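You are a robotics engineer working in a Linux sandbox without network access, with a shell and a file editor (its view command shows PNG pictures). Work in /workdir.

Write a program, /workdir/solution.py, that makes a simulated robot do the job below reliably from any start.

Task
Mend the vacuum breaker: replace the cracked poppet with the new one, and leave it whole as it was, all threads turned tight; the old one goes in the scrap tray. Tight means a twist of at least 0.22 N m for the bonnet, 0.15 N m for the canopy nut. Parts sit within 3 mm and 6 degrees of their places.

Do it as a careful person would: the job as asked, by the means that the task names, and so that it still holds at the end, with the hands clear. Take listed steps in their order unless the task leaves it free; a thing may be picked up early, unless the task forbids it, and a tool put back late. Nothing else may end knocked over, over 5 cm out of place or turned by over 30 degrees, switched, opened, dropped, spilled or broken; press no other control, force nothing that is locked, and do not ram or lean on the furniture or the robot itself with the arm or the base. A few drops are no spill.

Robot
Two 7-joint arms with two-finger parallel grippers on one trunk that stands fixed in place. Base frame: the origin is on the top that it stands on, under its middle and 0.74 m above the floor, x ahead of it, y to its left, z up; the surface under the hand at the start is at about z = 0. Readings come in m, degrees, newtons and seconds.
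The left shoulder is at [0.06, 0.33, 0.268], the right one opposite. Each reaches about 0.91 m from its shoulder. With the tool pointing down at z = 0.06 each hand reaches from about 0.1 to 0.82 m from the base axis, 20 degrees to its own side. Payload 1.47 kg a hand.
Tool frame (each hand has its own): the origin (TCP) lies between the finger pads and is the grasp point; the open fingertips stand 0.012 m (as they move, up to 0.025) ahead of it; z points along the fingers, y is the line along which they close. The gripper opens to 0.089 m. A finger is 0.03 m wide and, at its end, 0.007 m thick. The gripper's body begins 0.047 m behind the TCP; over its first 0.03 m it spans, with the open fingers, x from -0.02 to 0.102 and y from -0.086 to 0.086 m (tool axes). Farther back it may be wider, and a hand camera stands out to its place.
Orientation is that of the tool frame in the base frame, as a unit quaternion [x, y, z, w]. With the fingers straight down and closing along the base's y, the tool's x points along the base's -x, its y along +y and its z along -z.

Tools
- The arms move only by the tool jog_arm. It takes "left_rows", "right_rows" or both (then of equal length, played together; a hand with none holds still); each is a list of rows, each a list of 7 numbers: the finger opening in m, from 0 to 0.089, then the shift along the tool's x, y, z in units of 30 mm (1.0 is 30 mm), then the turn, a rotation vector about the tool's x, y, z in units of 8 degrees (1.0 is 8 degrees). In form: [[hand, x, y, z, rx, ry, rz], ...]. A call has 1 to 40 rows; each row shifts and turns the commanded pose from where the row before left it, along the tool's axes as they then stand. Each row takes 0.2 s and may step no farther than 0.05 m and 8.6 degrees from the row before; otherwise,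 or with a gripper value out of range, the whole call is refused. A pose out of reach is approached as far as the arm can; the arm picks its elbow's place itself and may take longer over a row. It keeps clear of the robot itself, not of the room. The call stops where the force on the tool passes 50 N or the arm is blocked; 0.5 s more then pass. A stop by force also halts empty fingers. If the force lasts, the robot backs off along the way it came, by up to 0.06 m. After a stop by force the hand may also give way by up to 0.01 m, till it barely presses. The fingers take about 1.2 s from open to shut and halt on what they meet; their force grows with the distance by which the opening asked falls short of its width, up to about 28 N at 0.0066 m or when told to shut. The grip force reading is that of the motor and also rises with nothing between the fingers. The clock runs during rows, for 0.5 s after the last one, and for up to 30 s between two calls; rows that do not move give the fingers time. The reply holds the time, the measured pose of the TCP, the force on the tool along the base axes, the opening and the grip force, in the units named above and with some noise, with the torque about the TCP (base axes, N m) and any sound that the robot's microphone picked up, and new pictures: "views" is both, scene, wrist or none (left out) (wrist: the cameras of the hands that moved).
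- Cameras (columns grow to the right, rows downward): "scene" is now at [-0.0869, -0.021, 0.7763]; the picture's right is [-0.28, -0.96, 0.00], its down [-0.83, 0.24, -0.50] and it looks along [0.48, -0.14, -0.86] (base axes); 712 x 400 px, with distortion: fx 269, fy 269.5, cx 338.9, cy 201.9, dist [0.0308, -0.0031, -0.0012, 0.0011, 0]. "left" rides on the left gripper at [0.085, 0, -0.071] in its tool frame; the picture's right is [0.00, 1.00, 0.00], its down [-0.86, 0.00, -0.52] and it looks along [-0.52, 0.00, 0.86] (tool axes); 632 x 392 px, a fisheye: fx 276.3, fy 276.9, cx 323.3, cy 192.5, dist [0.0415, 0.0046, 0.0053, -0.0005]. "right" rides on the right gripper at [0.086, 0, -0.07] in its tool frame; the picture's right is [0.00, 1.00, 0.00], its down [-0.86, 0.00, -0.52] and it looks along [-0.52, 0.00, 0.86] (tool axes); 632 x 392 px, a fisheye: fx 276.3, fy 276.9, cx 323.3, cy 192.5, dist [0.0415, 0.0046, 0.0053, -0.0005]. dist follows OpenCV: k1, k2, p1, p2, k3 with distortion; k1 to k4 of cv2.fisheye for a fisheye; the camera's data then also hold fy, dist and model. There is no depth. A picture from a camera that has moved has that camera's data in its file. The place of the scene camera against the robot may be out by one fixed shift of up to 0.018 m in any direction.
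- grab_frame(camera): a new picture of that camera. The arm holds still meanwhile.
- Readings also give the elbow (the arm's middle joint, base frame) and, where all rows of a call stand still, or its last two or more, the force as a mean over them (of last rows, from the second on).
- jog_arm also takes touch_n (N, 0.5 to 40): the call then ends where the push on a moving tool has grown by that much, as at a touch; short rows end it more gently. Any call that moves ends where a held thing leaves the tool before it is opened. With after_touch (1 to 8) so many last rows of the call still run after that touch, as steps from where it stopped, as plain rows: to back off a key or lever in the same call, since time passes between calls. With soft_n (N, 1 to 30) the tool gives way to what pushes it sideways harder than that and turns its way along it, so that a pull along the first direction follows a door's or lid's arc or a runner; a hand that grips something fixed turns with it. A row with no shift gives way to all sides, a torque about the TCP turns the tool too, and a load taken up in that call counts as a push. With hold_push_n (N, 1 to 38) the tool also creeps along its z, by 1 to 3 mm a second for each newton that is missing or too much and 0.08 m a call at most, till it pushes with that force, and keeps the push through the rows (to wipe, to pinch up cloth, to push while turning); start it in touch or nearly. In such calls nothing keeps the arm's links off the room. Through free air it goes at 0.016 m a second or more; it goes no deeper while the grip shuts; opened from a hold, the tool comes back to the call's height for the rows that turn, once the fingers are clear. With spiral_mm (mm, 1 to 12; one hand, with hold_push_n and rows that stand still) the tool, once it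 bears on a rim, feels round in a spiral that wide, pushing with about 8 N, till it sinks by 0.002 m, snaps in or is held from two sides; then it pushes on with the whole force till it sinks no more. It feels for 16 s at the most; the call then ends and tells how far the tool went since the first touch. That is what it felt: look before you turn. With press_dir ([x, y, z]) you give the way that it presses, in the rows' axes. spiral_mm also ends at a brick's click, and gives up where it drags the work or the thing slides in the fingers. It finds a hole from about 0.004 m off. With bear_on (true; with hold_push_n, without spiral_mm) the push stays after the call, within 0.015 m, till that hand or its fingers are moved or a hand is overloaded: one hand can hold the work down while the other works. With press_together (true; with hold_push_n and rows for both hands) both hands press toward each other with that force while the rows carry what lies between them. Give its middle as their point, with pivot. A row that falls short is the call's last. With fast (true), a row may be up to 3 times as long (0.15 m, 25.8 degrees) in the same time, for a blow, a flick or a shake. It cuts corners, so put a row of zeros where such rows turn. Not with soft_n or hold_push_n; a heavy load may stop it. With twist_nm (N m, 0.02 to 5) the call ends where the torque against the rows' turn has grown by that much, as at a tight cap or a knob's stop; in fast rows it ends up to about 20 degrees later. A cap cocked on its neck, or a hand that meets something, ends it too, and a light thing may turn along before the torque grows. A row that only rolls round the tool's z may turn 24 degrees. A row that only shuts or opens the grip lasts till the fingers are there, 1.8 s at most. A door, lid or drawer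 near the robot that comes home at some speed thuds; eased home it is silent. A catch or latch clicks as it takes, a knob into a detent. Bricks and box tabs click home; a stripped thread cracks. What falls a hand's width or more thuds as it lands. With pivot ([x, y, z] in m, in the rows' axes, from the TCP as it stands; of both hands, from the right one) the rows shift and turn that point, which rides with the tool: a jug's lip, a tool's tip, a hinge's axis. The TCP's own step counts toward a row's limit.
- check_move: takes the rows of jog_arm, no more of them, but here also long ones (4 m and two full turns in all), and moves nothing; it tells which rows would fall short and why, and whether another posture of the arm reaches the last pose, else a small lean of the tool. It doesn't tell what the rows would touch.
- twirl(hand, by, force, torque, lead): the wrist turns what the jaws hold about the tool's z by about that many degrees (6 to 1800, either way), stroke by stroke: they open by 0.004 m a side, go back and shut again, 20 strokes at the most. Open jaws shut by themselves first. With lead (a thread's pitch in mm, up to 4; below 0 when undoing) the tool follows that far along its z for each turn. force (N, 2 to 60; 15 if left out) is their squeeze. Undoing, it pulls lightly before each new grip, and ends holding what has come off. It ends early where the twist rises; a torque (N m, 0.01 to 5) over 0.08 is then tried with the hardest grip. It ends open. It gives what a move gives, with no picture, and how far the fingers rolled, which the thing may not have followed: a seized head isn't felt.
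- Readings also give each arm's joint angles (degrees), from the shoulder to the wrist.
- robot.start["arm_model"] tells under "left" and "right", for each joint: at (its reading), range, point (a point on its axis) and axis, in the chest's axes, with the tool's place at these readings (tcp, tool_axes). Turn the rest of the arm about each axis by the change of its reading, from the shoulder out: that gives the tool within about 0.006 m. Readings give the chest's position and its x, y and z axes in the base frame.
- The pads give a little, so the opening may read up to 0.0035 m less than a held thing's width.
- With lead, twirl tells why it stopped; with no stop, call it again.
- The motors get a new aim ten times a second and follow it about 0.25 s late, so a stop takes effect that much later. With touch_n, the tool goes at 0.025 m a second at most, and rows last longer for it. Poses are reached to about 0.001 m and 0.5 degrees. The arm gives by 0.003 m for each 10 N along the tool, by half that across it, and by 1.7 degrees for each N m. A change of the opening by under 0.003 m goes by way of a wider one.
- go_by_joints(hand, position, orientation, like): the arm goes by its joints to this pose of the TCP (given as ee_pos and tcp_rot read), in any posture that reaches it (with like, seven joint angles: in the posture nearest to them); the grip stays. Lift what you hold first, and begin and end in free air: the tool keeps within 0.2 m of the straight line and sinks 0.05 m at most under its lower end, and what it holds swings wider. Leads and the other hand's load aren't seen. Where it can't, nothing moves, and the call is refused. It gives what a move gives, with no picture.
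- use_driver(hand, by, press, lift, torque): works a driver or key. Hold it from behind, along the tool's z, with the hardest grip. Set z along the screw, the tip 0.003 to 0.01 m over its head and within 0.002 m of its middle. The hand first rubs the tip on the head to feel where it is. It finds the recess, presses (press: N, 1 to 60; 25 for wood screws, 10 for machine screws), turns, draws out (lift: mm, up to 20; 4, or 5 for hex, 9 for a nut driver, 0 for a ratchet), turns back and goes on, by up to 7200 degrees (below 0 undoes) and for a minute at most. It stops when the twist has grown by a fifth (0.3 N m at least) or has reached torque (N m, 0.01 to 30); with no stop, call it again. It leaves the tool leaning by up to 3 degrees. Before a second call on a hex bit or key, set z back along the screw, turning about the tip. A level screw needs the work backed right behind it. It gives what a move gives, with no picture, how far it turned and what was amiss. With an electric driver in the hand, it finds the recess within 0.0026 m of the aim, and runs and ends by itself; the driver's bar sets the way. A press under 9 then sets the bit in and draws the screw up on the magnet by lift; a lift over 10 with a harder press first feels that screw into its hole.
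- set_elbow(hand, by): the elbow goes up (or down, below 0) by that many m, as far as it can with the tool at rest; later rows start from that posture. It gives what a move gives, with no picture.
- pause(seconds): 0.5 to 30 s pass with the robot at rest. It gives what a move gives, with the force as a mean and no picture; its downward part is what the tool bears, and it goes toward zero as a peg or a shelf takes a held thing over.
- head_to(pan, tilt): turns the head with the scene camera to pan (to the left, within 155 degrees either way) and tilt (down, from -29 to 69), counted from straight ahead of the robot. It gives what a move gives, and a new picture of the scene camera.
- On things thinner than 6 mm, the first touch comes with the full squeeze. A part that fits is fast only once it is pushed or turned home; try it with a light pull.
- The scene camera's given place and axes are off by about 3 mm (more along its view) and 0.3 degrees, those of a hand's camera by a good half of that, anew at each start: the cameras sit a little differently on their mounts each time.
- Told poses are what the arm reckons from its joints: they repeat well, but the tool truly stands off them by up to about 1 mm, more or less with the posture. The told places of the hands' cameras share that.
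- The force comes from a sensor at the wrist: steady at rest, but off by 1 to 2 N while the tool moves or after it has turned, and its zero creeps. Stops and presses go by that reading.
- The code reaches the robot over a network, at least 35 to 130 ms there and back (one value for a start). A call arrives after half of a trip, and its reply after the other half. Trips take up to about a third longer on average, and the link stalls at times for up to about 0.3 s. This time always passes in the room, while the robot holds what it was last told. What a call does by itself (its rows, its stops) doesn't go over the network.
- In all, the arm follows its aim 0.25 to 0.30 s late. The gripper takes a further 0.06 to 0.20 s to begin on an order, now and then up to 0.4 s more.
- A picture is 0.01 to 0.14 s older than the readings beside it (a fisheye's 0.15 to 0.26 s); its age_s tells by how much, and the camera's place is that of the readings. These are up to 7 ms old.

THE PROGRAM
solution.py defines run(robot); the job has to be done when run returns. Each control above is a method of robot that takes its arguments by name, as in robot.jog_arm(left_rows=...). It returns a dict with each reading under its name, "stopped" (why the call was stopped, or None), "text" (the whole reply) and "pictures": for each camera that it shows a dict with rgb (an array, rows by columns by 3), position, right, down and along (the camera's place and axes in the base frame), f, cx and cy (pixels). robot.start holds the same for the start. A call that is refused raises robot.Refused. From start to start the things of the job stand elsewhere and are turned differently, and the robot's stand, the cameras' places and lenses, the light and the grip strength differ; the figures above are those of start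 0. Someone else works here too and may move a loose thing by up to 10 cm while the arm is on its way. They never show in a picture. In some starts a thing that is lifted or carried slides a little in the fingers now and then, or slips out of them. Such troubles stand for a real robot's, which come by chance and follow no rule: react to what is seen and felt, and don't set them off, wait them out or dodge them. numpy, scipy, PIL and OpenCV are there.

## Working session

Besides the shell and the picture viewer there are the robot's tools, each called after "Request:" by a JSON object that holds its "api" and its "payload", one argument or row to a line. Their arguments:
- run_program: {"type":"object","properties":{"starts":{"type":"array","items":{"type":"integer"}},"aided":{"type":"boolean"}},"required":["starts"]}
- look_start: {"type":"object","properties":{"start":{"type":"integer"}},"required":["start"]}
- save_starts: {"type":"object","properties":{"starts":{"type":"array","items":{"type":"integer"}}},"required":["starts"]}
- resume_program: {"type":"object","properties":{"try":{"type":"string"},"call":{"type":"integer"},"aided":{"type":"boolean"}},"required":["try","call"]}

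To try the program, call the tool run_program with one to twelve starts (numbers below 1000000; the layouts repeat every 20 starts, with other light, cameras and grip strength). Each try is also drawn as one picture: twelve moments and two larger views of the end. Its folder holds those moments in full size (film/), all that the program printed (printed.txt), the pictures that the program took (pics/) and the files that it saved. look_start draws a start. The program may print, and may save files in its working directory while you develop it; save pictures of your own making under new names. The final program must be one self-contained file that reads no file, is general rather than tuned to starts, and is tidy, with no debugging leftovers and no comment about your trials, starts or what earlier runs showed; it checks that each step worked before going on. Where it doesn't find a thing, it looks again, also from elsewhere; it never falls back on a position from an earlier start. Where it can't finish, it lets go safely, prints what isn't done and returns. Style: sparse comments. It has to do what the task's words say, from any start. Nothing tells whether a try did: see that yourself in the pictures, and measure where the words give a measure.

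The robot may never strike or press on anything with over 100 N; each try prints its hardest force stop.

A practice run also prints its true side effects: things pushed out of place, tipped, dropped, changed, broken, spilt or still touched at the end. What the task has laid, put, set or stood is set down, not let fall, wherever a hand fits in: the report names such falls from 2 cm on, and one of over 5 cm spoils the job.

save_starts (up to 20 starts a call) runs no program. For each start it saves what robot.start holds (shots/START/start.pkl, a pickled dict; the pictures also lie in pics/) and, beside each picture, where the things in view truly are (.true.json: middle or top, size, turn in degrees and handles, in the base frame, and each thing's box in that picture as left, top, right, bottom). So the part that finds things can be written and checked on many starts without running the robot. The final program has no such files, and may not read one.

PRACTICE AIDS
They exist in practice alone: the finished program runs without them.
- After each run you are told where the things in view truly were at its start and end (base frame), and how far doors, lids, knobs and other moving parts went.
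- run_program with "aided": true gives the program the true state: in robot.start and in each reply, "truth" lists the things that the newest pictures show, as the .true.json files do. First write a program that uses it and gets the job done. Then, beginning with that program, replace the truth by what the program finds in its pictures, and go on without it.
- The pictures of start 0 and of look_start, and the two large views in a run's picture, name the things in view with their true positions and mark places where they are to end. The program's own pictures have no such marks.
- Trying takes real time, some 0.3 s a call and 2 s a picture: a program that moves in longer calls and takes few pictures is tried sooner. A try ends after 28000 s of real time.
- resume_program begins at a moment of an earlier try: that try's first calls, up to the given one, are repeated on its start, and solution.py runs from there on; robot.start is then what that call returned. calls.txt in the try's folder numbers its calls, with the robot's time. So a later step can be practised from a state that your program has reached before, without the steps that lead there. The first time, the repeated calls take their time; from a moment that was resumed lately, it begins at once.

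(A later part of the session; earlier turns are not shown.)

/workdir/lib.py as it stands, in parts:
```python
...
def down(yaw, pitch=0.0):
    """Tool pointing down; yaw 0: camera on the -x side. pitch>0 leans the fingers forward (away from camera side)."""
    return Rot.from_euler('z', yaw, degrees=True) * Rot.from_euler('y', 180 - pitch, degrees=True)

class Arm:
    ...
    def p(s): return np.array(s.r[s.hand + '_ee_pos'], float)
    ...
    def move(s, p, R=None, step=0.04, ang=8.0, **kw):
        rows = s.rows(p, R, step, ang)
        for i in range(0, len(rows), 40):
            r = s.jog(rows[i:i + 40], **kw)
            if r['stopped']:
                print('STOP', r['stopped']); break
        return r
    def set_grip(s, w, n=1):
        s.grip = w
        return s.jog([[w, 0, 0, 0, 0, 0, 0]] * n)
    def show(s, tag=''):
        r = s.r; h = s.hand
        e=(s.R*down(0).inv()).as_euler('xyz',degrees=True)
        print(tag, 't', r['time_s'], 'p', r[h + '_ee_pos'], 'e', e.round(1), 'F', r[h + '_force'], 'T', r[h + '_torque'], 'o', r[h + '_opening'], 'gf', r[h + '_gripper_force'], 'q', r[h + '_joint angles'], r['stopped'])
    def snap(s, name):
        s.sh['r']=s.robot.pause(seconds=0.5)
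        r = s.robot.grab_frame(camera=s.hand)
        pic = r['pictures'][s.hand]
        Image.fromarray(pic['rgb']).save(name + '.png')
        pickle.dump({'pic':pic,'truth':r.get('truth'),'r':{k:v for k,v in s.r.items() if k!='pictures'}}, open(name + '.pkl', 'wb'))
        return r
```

Request:
{"api": "run_program", "payload": {
  "starts": [1],
  "aided": true
}}

```text
start 1: the program ran to its end; ended at 32 s after 27 calls; force stops 0; side effects: none; picture: runs/003_start1/film.png
truly, at the start (base frame, m): new poppet middle [0.23, -0.234, 0.029], turned -163.0 degrees; canopy middle [0.42, -0.073, 0.14], turned -90.0 degrees; bonnet middle [0.42, -0.073, 0.139], turned -90.0 degrees; canopy nut middle [0.42, -0.073, 0.167], turned -90.0 degrees; scrap top [0.25, -0.053, 0.004], turned -175.0 degrees; faucet handle middle [0.425, 0.092, 0.017], turned -90.0 degrees; blue cartridge middle [0.345, 0.092, 0.025], turned -90.0 degrees; spout cap middle [0.5, 0.162, 0.01], turned -90.0 degrees; red button middle [0.425, 0.167, 0.008], turned -90.0 degrees; bonnet nut middle [0.345, 0.167, 0.011], turned -90.0 degrees; scrap tray middle [0.25, -0.053, 0.014], turned -175.0 degrees; leaflet middle [0.619, -0.184, 0.133], turned -84.0 degrees; handle flange middle [0.265, 0.092, 0.019], turned -90.0 degrees; seat seal middle [0.265, 0.167, 0.005], turned -90.0 degrees
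truly, at the end (base frame, m): new poppet middle [0.23, -0.234, 0.029], turned -163.0 degrees; canopy middle [0.42, -0.073, 0.14], turned -90.0 degrees; bonnet middle [0.42, -0.073, 0.139], turned -90.0 degrees; canopy nut middle [0.42, -0.073, 0.167], turned -90.0 degrees; scrap top [0.25, -0.053, 0.004], turned -175.0 degrees; scrap tray middle [0.25, -0.053, 0.014], turned -175.0 degrees; handle flange middle [0.265, 0.092, 0.019], turned -90.0 degrees; swivel spout middle [0.285, 0.34, 0.053], turned 0.0 degrees; blue cartridge middle [0.345, 0.092, 0.025], turned -90.0 degrees; faucet handle middle [0.425, 0.092, 0.017], turned -90.0 degrees; spout rest middle [0.285, 0.377, 0.025], turned -90.0 degrees; seat seal middle [0.265, 0.167, 0.005], turned -90.0 degrees; leaflet middle [0.619, -0.184, 0.133], turned -84.0 degrees; bonnet nut middle [0.345, 0.167, 0.011], turned -90.0 degrees; red button middle [0.425, 0.167, 0.008], turned -90.0 degrees; spout bearing middle [0.3, 0.502, 0.005], turned -90.0 degrees
 -0.02, 0.0]
left_opening: 0.0889
left_gripper_force: 0.0
left_joint angles: [23.1, -43.8, -8.6, 124.2, -6.1, 99.2, -164.2]
left_elbow: [-0.0892, 0.402, 0.515]
right_ee_pos: [0.5001, -0.1833, 0.2899]
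right_tcp_rot: [0.001, 0.992, 0.001, 0.13]
right_force: [-0.2, -0.1, -0.2]
right_torque: [0.01, -0.03, -0.01]
right_opening: 0.0889
right_gripper_force: 0.0
right_joint angles: [15.8, -13.4, 4.4, 125.2, -4.9, 54.2, -157.4]
right_elbow: [0.042, -0.3309, 0.5649]
right joints allow a turn about the tool's z of: [360.0, -20.0]
chest position: [-0.0002, 0.0, 0.268]
chest axes: [[1.0, 0.0, 0.0], [0.0, 1.0, 0.0], [0.0, 0.0, 1.0]]
head pan, tilt: [-8.4, 59.4]
taken
 t 6.6 p [0.5205, -0.2409, 0.1698] e [ -0.  -25.    0.1] F [-0.1, 0.0, 0.0] T [-0.01, -0.02, 0.0] o 0.0889 gf 0.1 q [10.5, -8.0, 0.7, 145.6, -14.6, 18.4, -156.0] None
 t 10.7 p [0.4204, -0.0719, 0.2502] e [ 0.1  0.1 -0.2] F [0.3, 0.0, -0.4] T [0.01, 0.05, -0.01] o 0.0889 gf 0.0 q [23.7, -5.9, 11.4, 119.6, 1.4, 66.1, -145.3] None
 t 12.9 p [0.4207, -0.0742, 0.2001] e [-0.   0.1 -0.2] F [0.2, -0.2, 0.1] T [0.01, 0.02, -0.01] o 0.0889 gf 0.0 q [23.6, -3.4, 11.6, 125.5, 0.8, 57.9, -145.1] None
 t 16.8 p [0.3295, -0.0728, 0.0902] e [ -0.3 -29.8   0.3] F [0.2, 0.3, 0.0] T [-0.02, 0.03, -0.01] o 0.0889 gf 0.0 q [-4.9, -18.4, 55.4, 161.5, -38.6, 12.8, -92.1] None
STOP stopped in row 6 (right hand): the arm was blocked (forearm on something outside); the commanded pose is now the measured one
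 t 21.8 p [0.2678, -0.1743, 0.1368] e [-0.5  0.1  0.2] F [0.2, 0.3, 0.2] T [-0.04, 0.03, 0.0] o 0.0889 gf 0.1 q [22.6, -37.6, 15.5, 164.5, 11.4, 53.0, -152.2] stopped in row 6 (right hand): the arm was blocked (forearm on something outside); the commanded pose is now the measured one
 t 26.0 p [0.23, -0.1995, 0.1503] e [  0.1  -0.1 -90.2] F [0.2, 0.4, -0.1] T [-0.05, 0.02, -0.01] o 0.0889 gf 0.0 q [8.0, -59.0, 30.3, 169.0, 27.6, 68.6, -75.9] None
 t 27.5 p [0.2295, -0.1697, 0.04] e [ -0.3 -30.1 -89.7] F [0.2, 0.4, -0.4] T [-0.08, -0.01, -0.03] o 0.0889 gf 0.2 q [-27.1, -25.7, 89.3, 155.6, 12.2, 52.2, -43.8] None
STOP stopped in row 10 (right hand): the arm was blocked (forearm on something outside); the commanded pose is now the measured one
 t 32.0 p [0.2299, -0.1714, 0.2179] e [ -5.4  -9.1 -27.1] F [0.1, 0.3, -0.5] T [-0.05, 0.0, -0.01] o 0.0889 gf 0.1 q [19.9, -53.5, 26.9, 156.4, 11.1, 75.0, -118.9] stopped in row 10 (right hand): the arm was blocked (forearm on something outside); the commanded pose is now the measured one
```

View /workdir/runs/003_start1/film.png

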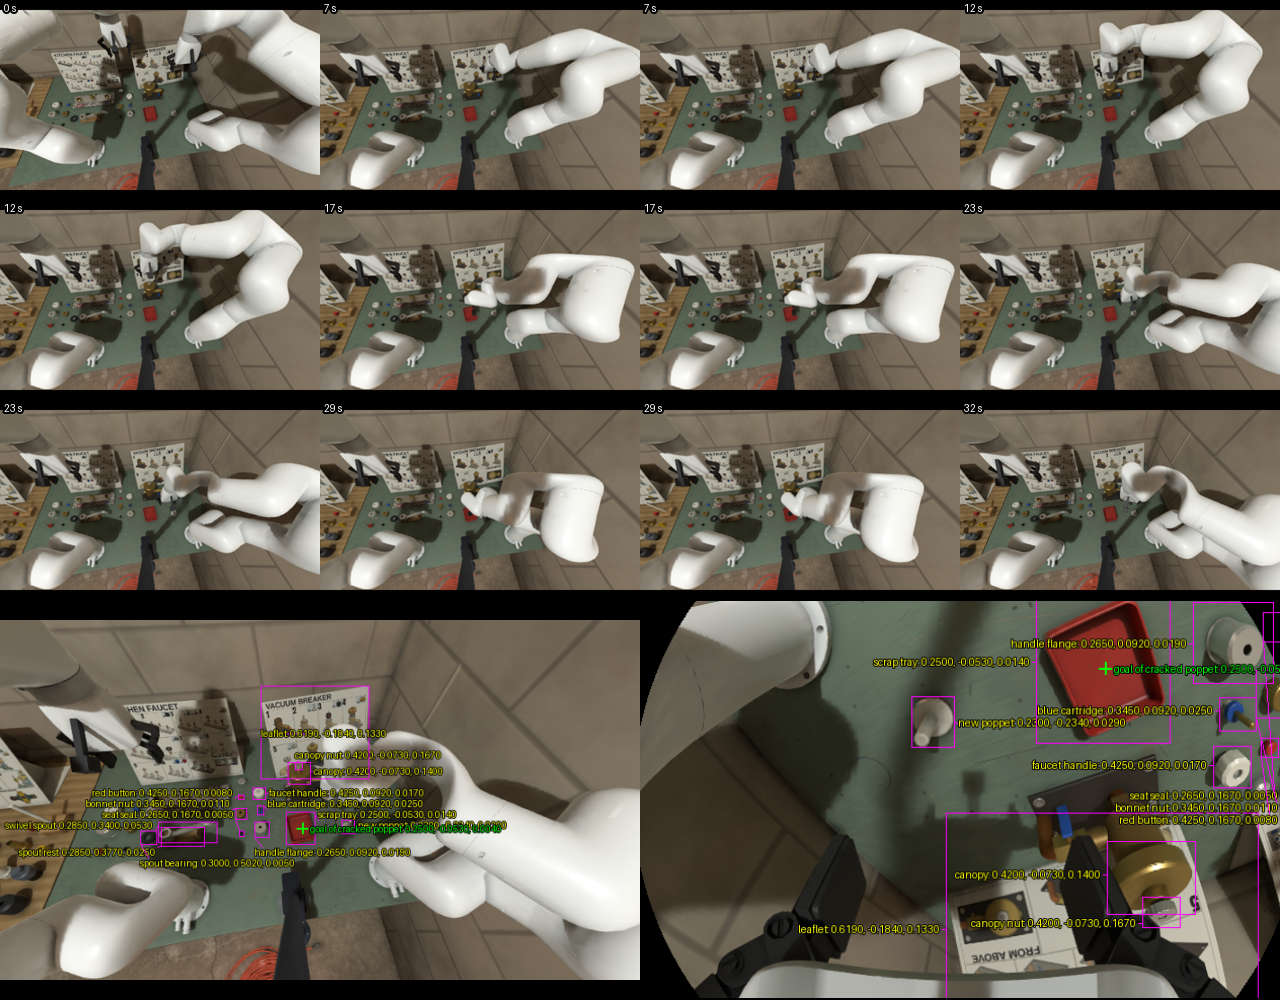

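```bash
cd /workdir/runs/003_start1; ls . film pics; head -c 3500 printed.txt; cat calls.txt | cut -c1-200; cd /workdir; cat > mont.py <<'E'
import sys
from PIL import Image, ImageDraw
# mont.py out cols scale [crop l,t,r,b|-] [rot|-] files
out,cols,sc,crop,rot=sys.argv[1:6]; fs=sys.argv[6:]; cols=int(cols); sc=float(sc)
ims=[]
for f in fs:
    im=Image.open(f).convert('RGB')
    if crop!='-': im=im.crop(tuple(map(int,crop.split(','))))
    if rot!='-': im=im.rotate(180)
    im=im.resize((int(im.width*sc),int(im.height*sc)),Image.BICUBIC)
    ImageDraw.Draw(im).text((3,3),'/'.join(f.split('/')[-3:]),fill=(255,255,0)); ims.append(im)
w=max(i.width for i in ims);h=max(i.height for i in ims)
W=Image.new('RGB',(w*cols,h*((len(ims)+cols-1)//cols)))
for i,im in enumerate(ims): W.paste(im,((i%cols)*w,(i//cols)*h))
W.save(out)
E
R=runs/003_start1; python3 mont.py m.png 2 1.5 - r $R/leaf1.png $R/leaf2.png $R/top2.png $R/side1.png $R/pop1.png $R/pop2.png
```

```text
.:
calls.txt
film
film.png
leaf1.pkl
leaf1.png
leaf2.pkl
leaf2.png
pics
pop1.pkl
pop1.png
pop2.pkl
pop2.png
printed.txt
side1.pkl
side1.png
solution.py
top1.pkl
top1.png
top2.pkl
top2.png

film:
00_0s.png
01_7s.png
02_7s.png
03_12s.png
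04_12s.png
05_17s.png
06_17s.png
07_23s.png
08_23s.png
09_29s.png
10_29s.png
11_32s.png

pics:
000_left.json
000_left.png
000_right.json
000_right.png
000_scene.json
000_scene.png
004_right.json
004_right.png
008_right.json
008_right.png
013_right.json
013_right.png
016_right.json
016_right.png
021_right.json
021_right.png
026_right.json
026_right.png
031_right.json
031_right.png
[{'name': 'new poppet', 'centre': [0.23, -0.234, 0.029], 'size': [0.045, 0.045, 0.058], 'yaw': -163.0, 'tilt': 0, 'foot_top_z': [0.0, 0.058]}, {'name': 'canopy', 'centre': [0.42, -0.073, 0.14], 'size': [0.084, 0.084, 0.038], 'yaw': -90.0, 'tilt': 0, 'foot_top_z': [0.121, 0.159]}, {'name': 'bonnet', 'centre': [0.42, -0.073, 0.139], 'size': [0.056, 0.056, 0.068], 'yaw': -90.0, 'tilt': 0, 'foot_top_z': [0.105, 0.173]}, {'name': 'canopy nut', 'centre': [0.42, -0.073, 0.167], 'size': [0.03, 0.03, 0.015], 'yaw': -90.0, 'tilt': 0, 'foot_top_z': [0.159, 0.174]}, {'name': 'scrap', 'top': [0.25, -0.053, 0.004], 'size': [0.104, 0.084], 'yaw': -175.0}, {'name': 'faucet handle', 'centre': [0.425, 0.092, 0.017], 'size': [0.047, 0.047, 0.034], 'yaw': -90.0, 'tilt': 0, 'foot_top_z': [0.0, 0.034]}, {'name': 'blue cartridge', 'centre': [0.345, 0.092, 0.025], 'size': [0.025, 0.025, 0.05], 'yaw': -90.0, 'tilt': 0, 'foot_top_z': [0.0, 0.05]}, {'name': 'spout cap', 'centre': [0.5, 0.162, 0.01], 'size': [0.034, 0.034, 0.02], 'yaw': -90.0, 'tilt': 0, 'foot_top_z': [0.0, 0.02]}, {'name': 'red button', 'centre': [0.425, 0.167, 0.008], 'size': [0.021, 0.021, 0.015], 'yaw': -90.0, 'tilt': 0, 'foot_top_z': [0.0, 0.015]}, {'name': 'bonnet nut', 'centre': [0.345, 0.167, 0.011], 'size': [0.036, 0.036, 0.022], 'yaw': -90.0, 'tilt': 0, 'foot_top_z': [0.0, 0.022]}, {'name': 'scrap tray', 'centre': [0.25, -0.053, 0.014], 'size': [0.11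, 0.09, 0.028], 'yaw': -175.0, 'tilt': 0, 'foot_top_z': [0.0, 0.028]}, {'name': 'leaflet', 'centre': [0.619, -0.184, 0.133], 'size': [0.42, 0.193, 0.265], 'yaw': -84.0, 'tilt': 0, 'foot_top_z': [0.0, 0.265]}, {'name': 'handle flange', 'centre': [0.265, 0.092, 0.019], 'size': [0.051, 0.051, 0.038], 'yaw': -90.0, 'tilt': 0, 'foot_top_z': [0.0, 0.038]}, {'name': 'seat seal', 'centre': [0.265, 0.167, 0.005], 'size': [0.018, 0.018, 0.009], 'yaw': -90.0, 'tilt': 0, 'foot_top_z': [0.0, 0.009]}]
 t 2.1 p [0.2997, 0.3005, 0.3996] e [-0.1 -0.1  0. ] F [-0.1, -0.1, 0.2] T [0.01, -0.01, 0.0] o 0.0889 gf 0.1 q [23.1, -43.9, -8.7, 124.2, -6.0, 99.2, -164.2] None
 t 3.9 p [0.5001, -0.1833, 0.2899] e [  0.1 -14.9  -0.1] F [-0.2, -0.1, -0.2] T [0.01, -0.03, -0.01] o 0.0889 gf 0.0 q [15.8, -13.4, 4.4, 125.2, -4.9, 54.2, -157.4] None
time_s: 3.9
left_ee_pos: [0.2997, 0.3005, 0.3996]
left_tcp_rot: [0.0, 1.0, 0.0, 0.0]
left_force: [-0.2, 0.0, 0.1]
left_torque: [0.0, -0.02, 0.0]
left_opening: 0.0889
left_gripper_force: 0.0
left_joint angles: [23.1, -43.8, -8.6, 124.2, -6.1, 99.2, -164.2]
left_elbow: [-0.0892, 0.402, 0.515]
right_ee_pos: [0.5001, -0.1833, 0.2899]
right_tcp_rot: [0.001, 0.992, 0.001, 0.13]
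right_force: [-0.2, -0.1, -0.2]
right_torque: [0.01, -0.03, -0.01]
right_opening: 0.0889
right_gripper_force: 0.0
right_joint angles: [15.8, -13.4, 4.4, 125.2, -4.9, 54.2, -157.4]
right_elbow: [0.042, -0.3309, 0.5649]
right joints allow a turn about the tool's z of: [360.0, -20.0]
chest position: [-0.0002, 0.0, 0.268]
chest axes: [[1.0, 0.0, 0.0], [0.0, 1.0, 0.0], [0.0, 0.0, 1.0]]
head pan, tilt: [-8.4, 59.4]
taken
 t 6.6 p [0.5205, -0.2409, 0.1698] e [ -0.  -25.    0.1] F [-0.1, 0.0, 0.0] T [-0.01, -0.02, 0.0] o 0.0889 gf 0.1 q [10.5, -8.0, 0.7, 145.6, -14.6, 18.4, -156.0] None
 t 10.7 p [0.4204, -0.0719, 0.2502] e [ 0.1  0.1 -0.2] F [0.3, 0.0, -0.4] T [0.01, 0.05, -0.01] o 0.0889 gf 0.0 q [23.7, -5.9, 11.4, 119.6, 1.4, 66.1, -145.3] None
 t 12.9 p [0.4207, -0.0742, 0.2001] e [-0.   0.1 -0.2] F [0.2, -0.2, 0.1] T [0.01, 0.02, -0.01] o 0.0889 gf 0.0 q [23.6, -3.4,1 2.1 s jog_arm
2 3.9 s jog_arm
3 4.9 s pause
4 5.0 s grab_frame
5 6.6 s jog_arm
6 7.7 s pause
7 7.7 s grab_frame
8 9.3 s jog_arm
9 10.7 s jog_arm
10 11.7 s pause
11 11.8 s grab_frame
12 12.9 s jog_arm
13 14.0 s pause
14 14.0 s grab_frame
15 15.5 s jog_arm
16 16.8 s jog_arm
17 17.9 s pause
18 17.9 s grab_frame
19 19.4 s jog_arm
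20 21.8 s jog_arm
21 22.8 s pause
22 22.8 s grab_frame
23 26.0 s jog_arm
24 27.5 s jog_arm
25 28.5 s pause
26 28.6 s grab_frame
27 32.0 s jog_arm
```

View /workdir/m.png

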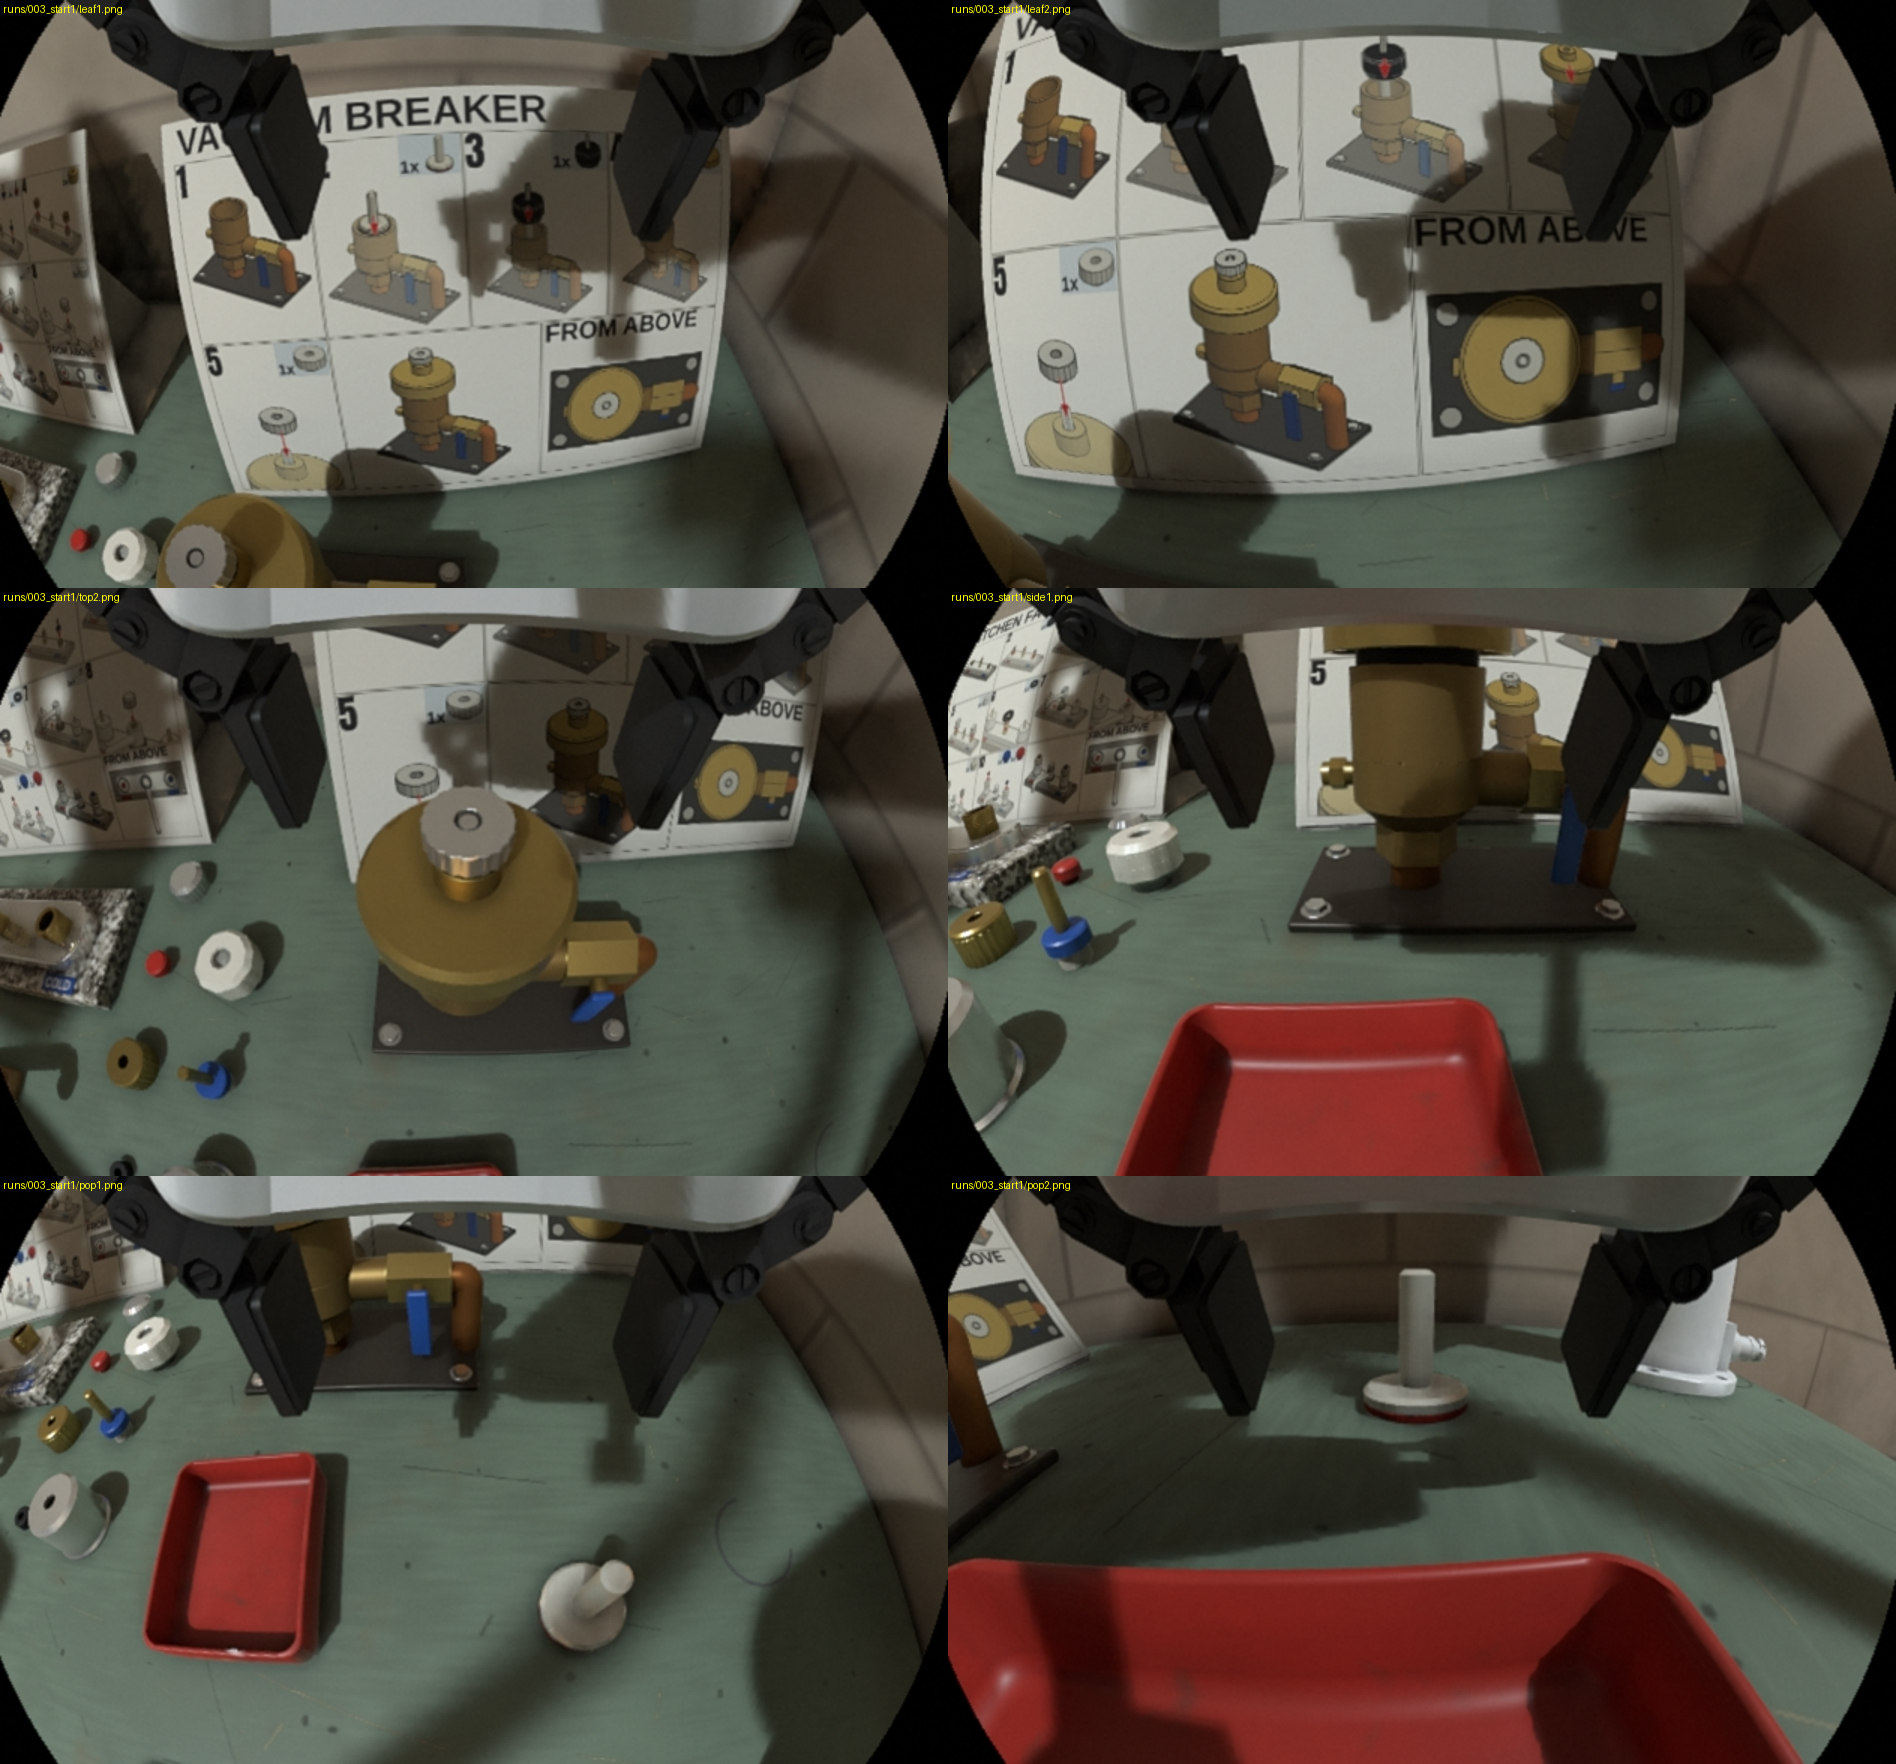

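```bash
cd /workdir; cat > cam.py <<'E'
import numpy as np, cv2, pickle
class Cam:
    def __init__(s, pic):
        s.rgb = pic.get('rgb'); s.o = np.array(pic['position'], float)
        M = np.array([pic['right'], pic['down'], pic['along']], float)
        u,_,vt=np.linalg.svd(M); s.M=u@vt
        s.f = np.array([pic['f'], pic.get('fy', pic['f'])]); s.c = np.array([pic['cx'], pic['cy']])
        s.k = np.array(pic['dist'], float); s.fish = pic['model'] == 'fisheye'
    def project(s, P):
        q = (np.asarray(P, float) - s.o) @ s.M.T
        if s.fish:
            r = np.hypot(q[..., 0], q[..., 1]) + 1e-12; t = np.arctan2(r, q[..., 2]); t2 = t * t
            d = t * (1 + t2 * (s.k[0] + t2 * (s.k[1] + t2 * (s.k[2] + t2 * s.k[3]))))
            return q[..., :2] * (d / r)[..., None] * s.f + s.c
        x, y = q[..., 0] / q[..., 2], q[..., 1] / q[..., 2]; r2 = x * x + y * y; k = s.k
        g = 1 + r2 * (k[0] + r2 * (k[1] + r2 * k[4]))
        return np.stack([x * g + 2 * k[2] * x * y + k[3] * (r2 + 2 * x * x), y * g + k[2] * (r2 + 2 * y * y) + 2 * k[3] * x * y], -1) * s.f + s.c
    def ray(s, uv):
        uv = np.asarray(uv, float)
        if s.fish:
            m = (uv - s.c) / s.f; d = np.linalg.norm(m, axis=-1) + 1e-12; t = d.copy()
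            for _ in range(8):
                t2 = t * t; t = d / (1 + t2 * (s.k[0] + t2 * (s.k[1] + t2 * (s.k[2] + t2 * s.k[3]))))
            v = np.concatenate([m * (np.sin(t) / d)[..., None], np.cos(t)[..., None]], -1)
        else:
            K = np.array([[s.f[0], 0, s.c[0]], [0, s.f[1], s.c[1]], [0, 0, 1]])
            m = cv2.undistortPoints(uv.reshape(-1, 1, 2), K, s.k).reshape(uv.shape)
            v = np.concatenate([m, np.ones(m.shape[:-1] + (1,))], -1); v /= np.linalg.norm(v, axis=-1, keepdims=True)
        return v @ s.M
    def at(s, uv, z):
        v = s.ray(uv); return s.o + v * ((z - s.o[2]) / v[..., 2])[..., None]
E
python3 -c "
from cam import *
s=pickle.load(open('shots/1/start.pkl','rb'))
c=Cam(s['pictures']['right']); print(c.at([[155,5],[163,100],[185,220],[460,250]],0))
c=Cam(s['pictures']['scene']); print(c.at([[425,140],[470,215],[22,392],[120,150],[500,310]],0))
s=pickle.load(open('shots/0/start.pkl','rb'))
c=Cam(s['pictures']['right']); print(c.at([[235,5],[233,200]],0))
for i in range(20):
    s=pickle.load(open(f'shots/{i}/start.pkl','rb'))
    print(i,[(p['f'],p['rgb'].shape[:2],p['model']) for p in s['pictures'].values()], (s['pictures']['left']['position']-s['left_ee_pos']).round(4), s['pictures']['left']['along'], s['right_joint angles'])
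"
cat > ex2.py <<'E'
def T(r,name):
    for t in r.get('truth') or []:
        if t['name']==name: return t
def extra(r):
    print('   |',[l for l in r['text'].split('\n') if not l.startswith(('left_','right_','chest','head','time_s'))], [k for k in r if not k.startswith(('left_','right_','chest','head','time_s'))])
def tr(r):
    for t in r['truth']:
        if any(k in t['name'] for k in('poppet','canopy')) or t['name']=='bonnet': print('    ',t)
def run(robot):
    sh={'r':robot.start}
    B=Arm(robot,'right',sh); A=Arm(robot,'left',sh)
    x,y,_=T(robot.start,'canopy')['centre']
    B.move([x-0.02,y-0.20,0.27],down(60,50)); B.show()
    R=down(-48)
    A.move([x,y,0.22],R); A.move([x,y,0.22],R); A.show(); A.snap('a0')
    A.set_grip(0.045)
    A.move([x,y,0.183],R,step=0.01); A.show(); A.snap('a1'); B.snap('b1')
    r=sh['r']=robot.twirl(hand='left',by=-1800,lead=-1.25,force=20); A.show('twirl'); extra(r); A.grip=0.0
    tr(A.snap('a2')); B.snap('b2')
E
cat lib.py ex2.py > solution.py
```

```text
[[ 1.47906272e-01 -5.01424331e-01  0.00000000e+00]
 [ 3.11958093e-01 -5.11603521e-01 -5.55111512e-17]
 [ 5.71947700e-01 -5.31343933e-01  0.00000000e+00]
 [ 6.63267660e-01  9.69762115e-02  0.00000000e+00]]
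[[ 6.26240708e-01 -4.98841259e-01  1.11022302e-16]
 [ 2.45588578e-01 -5.38091568e-01  0.00000000e+00]
 [-5.86891693e-02  7.81460367e-01  1.11022302e-16]
 [ 7.52750202e-01  7.96731446e-01  0.00000000e+00]
 [-6.33851564e-02 -4.90798927e-01  0.00000000e+00]]
[[ 0.19599345 -0.58849687  0.        ]
 [ 0.60151905 -0.64140923  0.        ]]
0 [(269.0, (400, 712), 'radial'), (276.3, (392, 632), 'fisheye'), (276.3, (392, 632), 'fisheye')] [-0.085   0.001   0.0697] [ 5.174e-01  1.000e-04 -8.557e-01] [-58.6, -31.2, 24.1, 105.4, 12.6, 103.2, 145.3]
1 [(239.6, (400, 712), 'radial'), (276.3, (392, 632), 'fisheye'), (276.3, (392, 632), 'fisheye')] [-0.0834 -0.0003  0.0696] [ 0.5163 -0.0018 -0.8564] [16.6, -37.6, 3.2, 125.2, 2.0, 92.4, -160.9]
2 [(259.1, (400, 712), 'radial'), (276.3, (392, 632), 'fisheye'), (276.3, (392, 632), 'fisheye')] [-0.0862 -0.0003  0.0696] [ 5.174e-01 -7.000e-04 -8.557e-01] [-54.0, -42.7, 35.1, 112.1, 23.7, 103.7, 159.3]
3 [(269.8, (400, 712), 'radial'), (276.3, (392, 632), 'fisheye'), (276.3, (392, 632), 'fisheye')] [-0.0864  0.0005  0.0697] [ 0.5185  0.0013 -0.8551] [-58.9, -29.8, 44.1, 111.8, 20.3, 90.6, 161.4]
4 [(334.6, (400, 712), 'radial'), (276.3, (392, 632), 'fisheye'), (276.3, (392, 632), 'fisheye')] [-0.0836 -0.0002  0.0695] [ 0.5167  0.0009 -0.8561] [17.7, -35.4, 4.0, 125.3, 2.2, 89.8, -159.3]
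5 [(327.6, (400, 712), 'radial'), (276.3, (392, 632), 'fisheye'), (276.3, (392, 632), 'fisheye')] [-0.0852  0.0013  0.07  ] [ 0.5156 -0.0025 -0.8568] [-55.2, -44.2, 34.0, 113.0, 23.7, 104.3, 157.0]
6 [(284.8, (400, 712), 'radial'), (276.3, (392, 632), 'fisheye'), (276.3, (392, 632), 'fisheye')] [-0.0864  0.0008  0.0696] [ 0.5187  0.0018 -0.8549] [-53.7, -42.6, 35.2, 123.9, 23.0, 92.8, 155.0]
7 [(270.0, (400, 712), 'radial'), (276.3, (392, 632), 'fisheye'), (276.3, (392, 632), 'fisheye')] [-0.0834 -0.0002  0.0697] [ 5.159e-01  6.000e-04 -8.566e-01] [-64.5, -27.1, 36.8, 102.2, 16.1, 99.6, 152.0]
8 [(252.0, (400, 712), 'radial'), (276.3, (392, 632), 'fisheye'), (276.3, (392, 632), 'fisheye')] [-0.0866 -0.0003  0.0696] [ 5.188e-01 -5.000e-04 -8.549e-01] [-58.8, -31.9, 25.0, 107.8, 13.1, 101.4, 145.4]
9 [(249.8, (400, 712), 'radial'), (276.3, (392, 632), 'fisheye'), (276.3, (392, 632), 'fisheye')] [-0.0836  0.      0.0696] [ 5.175e-01  8.000e-04 -8.556e-01] [23.9, -28.0, 0.5, 105.4, 0.2, 102.6, -155.6]
10 [(243.2, (400, 712), 'radial'), (276.3, (392, 632), 'fisheye'), (276.3, (392, 632), 'fisheye')] [-0.0847  0.0011  0.0698] [ 5.17e-01  8.00e-04 -8.56e-01] [-60.9, -32.0, 29.3, 116.5, 15.2, 92.1, 145.2]
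11 [(280.4, (400, 712), 'radial'), (276.3, (392, 632), 'fisheye'), (276.3, (392, 632), 'fisheye')] [-0.0849  0.0013  0.0697] [ 5.166e-01  4.000e-04 -8.562e-01] [-61.0, -34.8, 34.0, 109.3, 18.9, 100.1, 151.3]
12 [(332.5, (400, 712), 'radial'), (276.3, (392, 632), 'fisheye'), (276.3, (392, 632), 'fisheye')] [-0.0861 -0.0011  0.0696] [ 5.181e-01 -4.000e-04 -8.553e-01] [-62.8, -23.8, 44.8, 107.0, 16.5, 90.4, 159.6]
13 [(289.8, (400, 712), 'radial'), (276.3, (392, 632), 'fisheye'), (276.3, (392, 632), 'fisheye')] [-0.0859  0.0012  0.0694] [ 5.148e-01  4.000e-04 -8.574e-01] [-58.7, -41.4, 32.9, 113.6, 21.5, 101.9, 151.9]
14 [(286.8, (400, 712), 'radial'), (276.3, (392, 632), 'fisheye'), (276.3, (392, 632), 'fisheye')] [-0.0864 -0.0003  0.0698] [ 0.5146  0.0009 -0.8574] [-63.5, -27.4, 40.9, 106.0, 17.7, 95.2, 155.6]
15 [(268.4, (400, 712), 'radial'), (276.3, (392, 632), 'fisheye'), (276.3, (392, 632), 'fisheye')] [-0.0862  0.0004  0.0698] [ 0.5156  0.0012 -0.8568] [-65.0, -25.3, 39.4, 95.6, 16.3, 103.7, 155.7]
16 [(304.5, (400, 712), 'radial'), (276.3, (392, 632), 'fisheye'), (276.3, (392, 632), 'fisheye')] [-0.084   0.0003  0.07  ] [ 0.5163 -0.001  -0.8564] [17.4, -35.0, 3.9, 122.9, 2.2, 92.0, -159.4]
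17 [(283.5, (400, 712), 'radial'), (276.3, (392, 632), 'fisheye'), (276.3, (392, 632), 'fisheye')] [-0.0854  0.0013  0.0698] [ 0.5162  0.     -0.8565] [19.2, -31.6, 2.1, 108.8, 1.1, 102.8, -159.0]
18 [(308.1, (400, 712), 'radial'), (276.3, (392, 632), 'fisheye'), (276.3, (392, 632), 'fisheye')] [-0.0861  0.0002  0.0698] [ 5.190e-01 -1.000e-04 -8.547e-01] [17.2, -36.0, 3.8, 125.1, 2.3, 90.8, -159.8]
19 [(250.8, (400, 712), 'radial'), (276.3, (392, 632), 'fisheye'), (276.3, (392, 632), 'fisheye')] [-0.0848  0.0018  0.0695] [ 0.516   0.0022 -0.8566] [-54.9, -46.7, 35.9, 119.3, 25.7, 100.3, 156.4]
```

Request:
{"api": "run_program", "payload": {
  "starts": [1],
  "aided": true
}}

```text
start 1: the program ran to its end; ended at 82 s after 16 calls; force stops 0; side effects: none; picture: runs/004_start1/film.png
truly, at the start (base frame, m): new poppet middle [0.23, -0.234, 0.029], turned -163.0 degrees; canopy middle [0.42, -0.073, 0.14], turned -90.0 degrees; bonnet middle [0.42, -0.073, 0.139], turned -90.0 degrees; canopy nut middle [0.42, -0.073, 0.167], turned -90.0 degrees; scrap top [0.25, -0.053, 0.004], turned -175.0 degrees; faucet handle middle [0.425, 0.092, 0.017], turned -90.0 degrees; blue cartridge middle [0.345, 0.092, 0.025], turned -90.0 degrees; spout cap middle [0.5, 0.162, 0.01], turned -90.0 degrees; red button middle [0.425, 0.167, 0.008], turned -90.0 degrees; bonnet nut middle [0.345, 0.167, 0.011], turned -90.0 degrees; scrap tray middle [0.25, -0.053, 0.014], turned -175.0 degrees; leaflet middle [0.619, -0.184, 0.133], turned -84.0 degrees; handle flange middle [0.265, 0.092, 0.019], turned -90.0 degrees; seat seal middle [0.265, 0.167, 0.005], turned -90.0 degrees
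truly, at the end (base frame, m): new poppet middle [0.23, -0.234, 0.029], turned -163.0 degrees; canopy middle [0.42, -0.073, 0.14], turned -90.0 degrees; bonnet middle [0.42, -0.073, 0.139], turned -90.0 degrees; canopy nut middle [0.42, -0.073, 0.17], turned -142.0 degrees; scrap top [0.25, -0.053, 0.004], turned -175.0 degrees; faucet handle middle [0.425, 0.092, 0.017], turned -90.0 degrees; leaflet middle [0.619, -0.184, 0.133], turned -84.0 degrees; scrap tray middle [0.25, -0.053, 0.014], turned -175.0 degrees; blue cartridge middle [0.345, 0.092, 0.025], turned -90.0 degrees; handle flange middle [0.265, 0.092, 0.019], turned -90.0 degrees; red button middle [0.425, 0.167, 0.008], turned -90.0 degrees; spout cap middle [0.5, 0.162, 0.01], turned -90.0 degrees; bonnet nut middle [0.345, 0.167, 0.011], turned -90.0 degrees; seat seal middle [0.265, 0.167, 0.005], turned -90.0 degrees
STOP stopped in row 3 (right hand): the arm was blocked (forearm on something outside); the commanded pose is now the measured one
 t 2.4 p [0.3274, -0.2323, 0.3696] e [ 1.4 -3.3  4.1] F [0.0, -0.1, -0.1] T [0.01, 0.0, 0.01] o 0.0889 gf 0.1 q [14.4, -39.8, 3.3, 128.6, 2.8, 87.7, -167.2] stopped in row 3 (right hand): the arm was blocked (forearm on something outside); the commanded pose is now the measured one
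 t 5.2 p [0.4202, -0.073, 0.2206] e [  0.2   0.1 -47.9] F [-0.2, 0.3, -0.6] T [-0.02, -0.01, -0.01] o 0.0889 gf 0.1 q [26.8, 15.1, 24.0, 100.7, -6.8, 65.8, -174.9] None
 t 9.4 p [0.4206, -0.0722, 0.1823] e [  0.1   0.2 -47.8] F [0.0, 0.1, -0.3] T [0.02, -0.01, 0.01] o 0.0449 gf 0.1 q [26.8, 17.1, 23.8, 104.5, -8.0, 60.2, -174.2] None
twirl t 79.6 p [0.42, -0.0728, 0.1858] e [ -0.5   0.6 -98. ] F [0.2, -0.4, 0.6] T [0.01, 0.03, 0.01] o 0.0441 gf 0.2 q [46.0, 16.1, 2.5, 103.4, -0.9, 61.3, 130.8] None
   | ['hardest press of base, trunk or arm so far: 75 N', 'stops so far: 1', 'fingers rolled: -1030.0', 'strokes: 6'] ['stopped', 'text', 'hardest press of base, trunk or arm so far', 'stops so far', 'fingers rolled', 'strokes', 'truth', 'pictures']
     {'name': 'new poppet', 'centre': [0.23, -0.234, 0.029], 'size': [0.045, 0.045, 0.058], 'yaw': -163.0, 'tilt': 0, 'foot_top_z': [0.0, 0.058]}
     {'name': 'canopy', 'centre': [0.42, -0.073, 0.14], 'size': [0.084, 0.084, 0.038], 'yaw': -90.0, 'tilt': 0, 'foot_top_z': [0.121, 0.159]}
     {'name': 'bonnet', 'centre': [0.42, -0.073, 0.139], 'size': [0.056, 0.056, 0.068], 'yaw': -90.0, 'tilt': 0, 'foot_top_z': [0.105, 0.173]}
     {'name': 'canopy nut', 'centre': [0.42, -0.073, 0.17], 'size': [0.03, 0.03, 0.015], 'yaw': -142.0, 'tilt': 0, 'foot_top_z': [0.163, 0.178]}
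```

```bash
cd /workdir; R=runs/004_start1; python3 mont.py m.png 2 1.5 - r $R/a0.png $R/a1.png $R/a2.png $R/b2.png; ls -l --time-style=full-iso $R | head -20
```

```text
total 6312
-rw-r--r-- 1 agent agent  749393 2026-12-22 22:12:55.494162245 +0000 a0.pkl
-rw-r--r-- 1 agent agent  313048 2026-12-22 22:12:55.491705014 +0000 a0.png
-rw-r--r-- 1 agent agent  749392 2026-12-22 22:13:00.154673248 +0000 a1.pkl
-rw-r--r-- 1 agent agent  305627 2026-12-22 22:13:00.151705184 +0000 a1.png
-rw-r--r-- 1 agent agent  749389 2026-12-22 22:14:35.883572182 +0000 a2.pkl
-rw-r--r-- 1 agent agent  304276 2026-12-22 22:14:35.879708683 +0000 a2.png
-rw-r--r-- 1 agent agent  749394 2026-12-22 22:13:02.750929143 +0000 b1.pkl
-rw-r--r-- 1 agent agent  289668 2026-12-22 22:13:02.747705279 +0000 b1.png
-rw-r--r-- 1 agent agent  749390 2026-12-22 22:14:38.080282741 +0000 b2.pkl
-rw-r--r-- 1 agent agent  287887 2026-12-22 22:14:38.075708763 +0000 b2.png
-rw-r--r-- 1 agent agent     275 1970-01-01 00:00:00.000000000 +0000 calls.txt
drwxr-xr-x 2 agent agent    4096 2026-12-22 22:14:51.515709254 +0000 film
-rw-r--r-- 1 agent agent 1183264 1970-01-01 00:00:00.000000000 +0000 film.png
drwxr-xr-x 2 agent agent    4096 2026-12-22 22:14:37.961874818 +0000 pics
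-rw-r--r-- 1 agent agent    1744 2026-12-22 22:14:35.883572182 +0000 printed.txt
-rw-r--r-- 1 agent agent    3493 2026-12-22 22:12:47.243631067 +0000 solution.py
```

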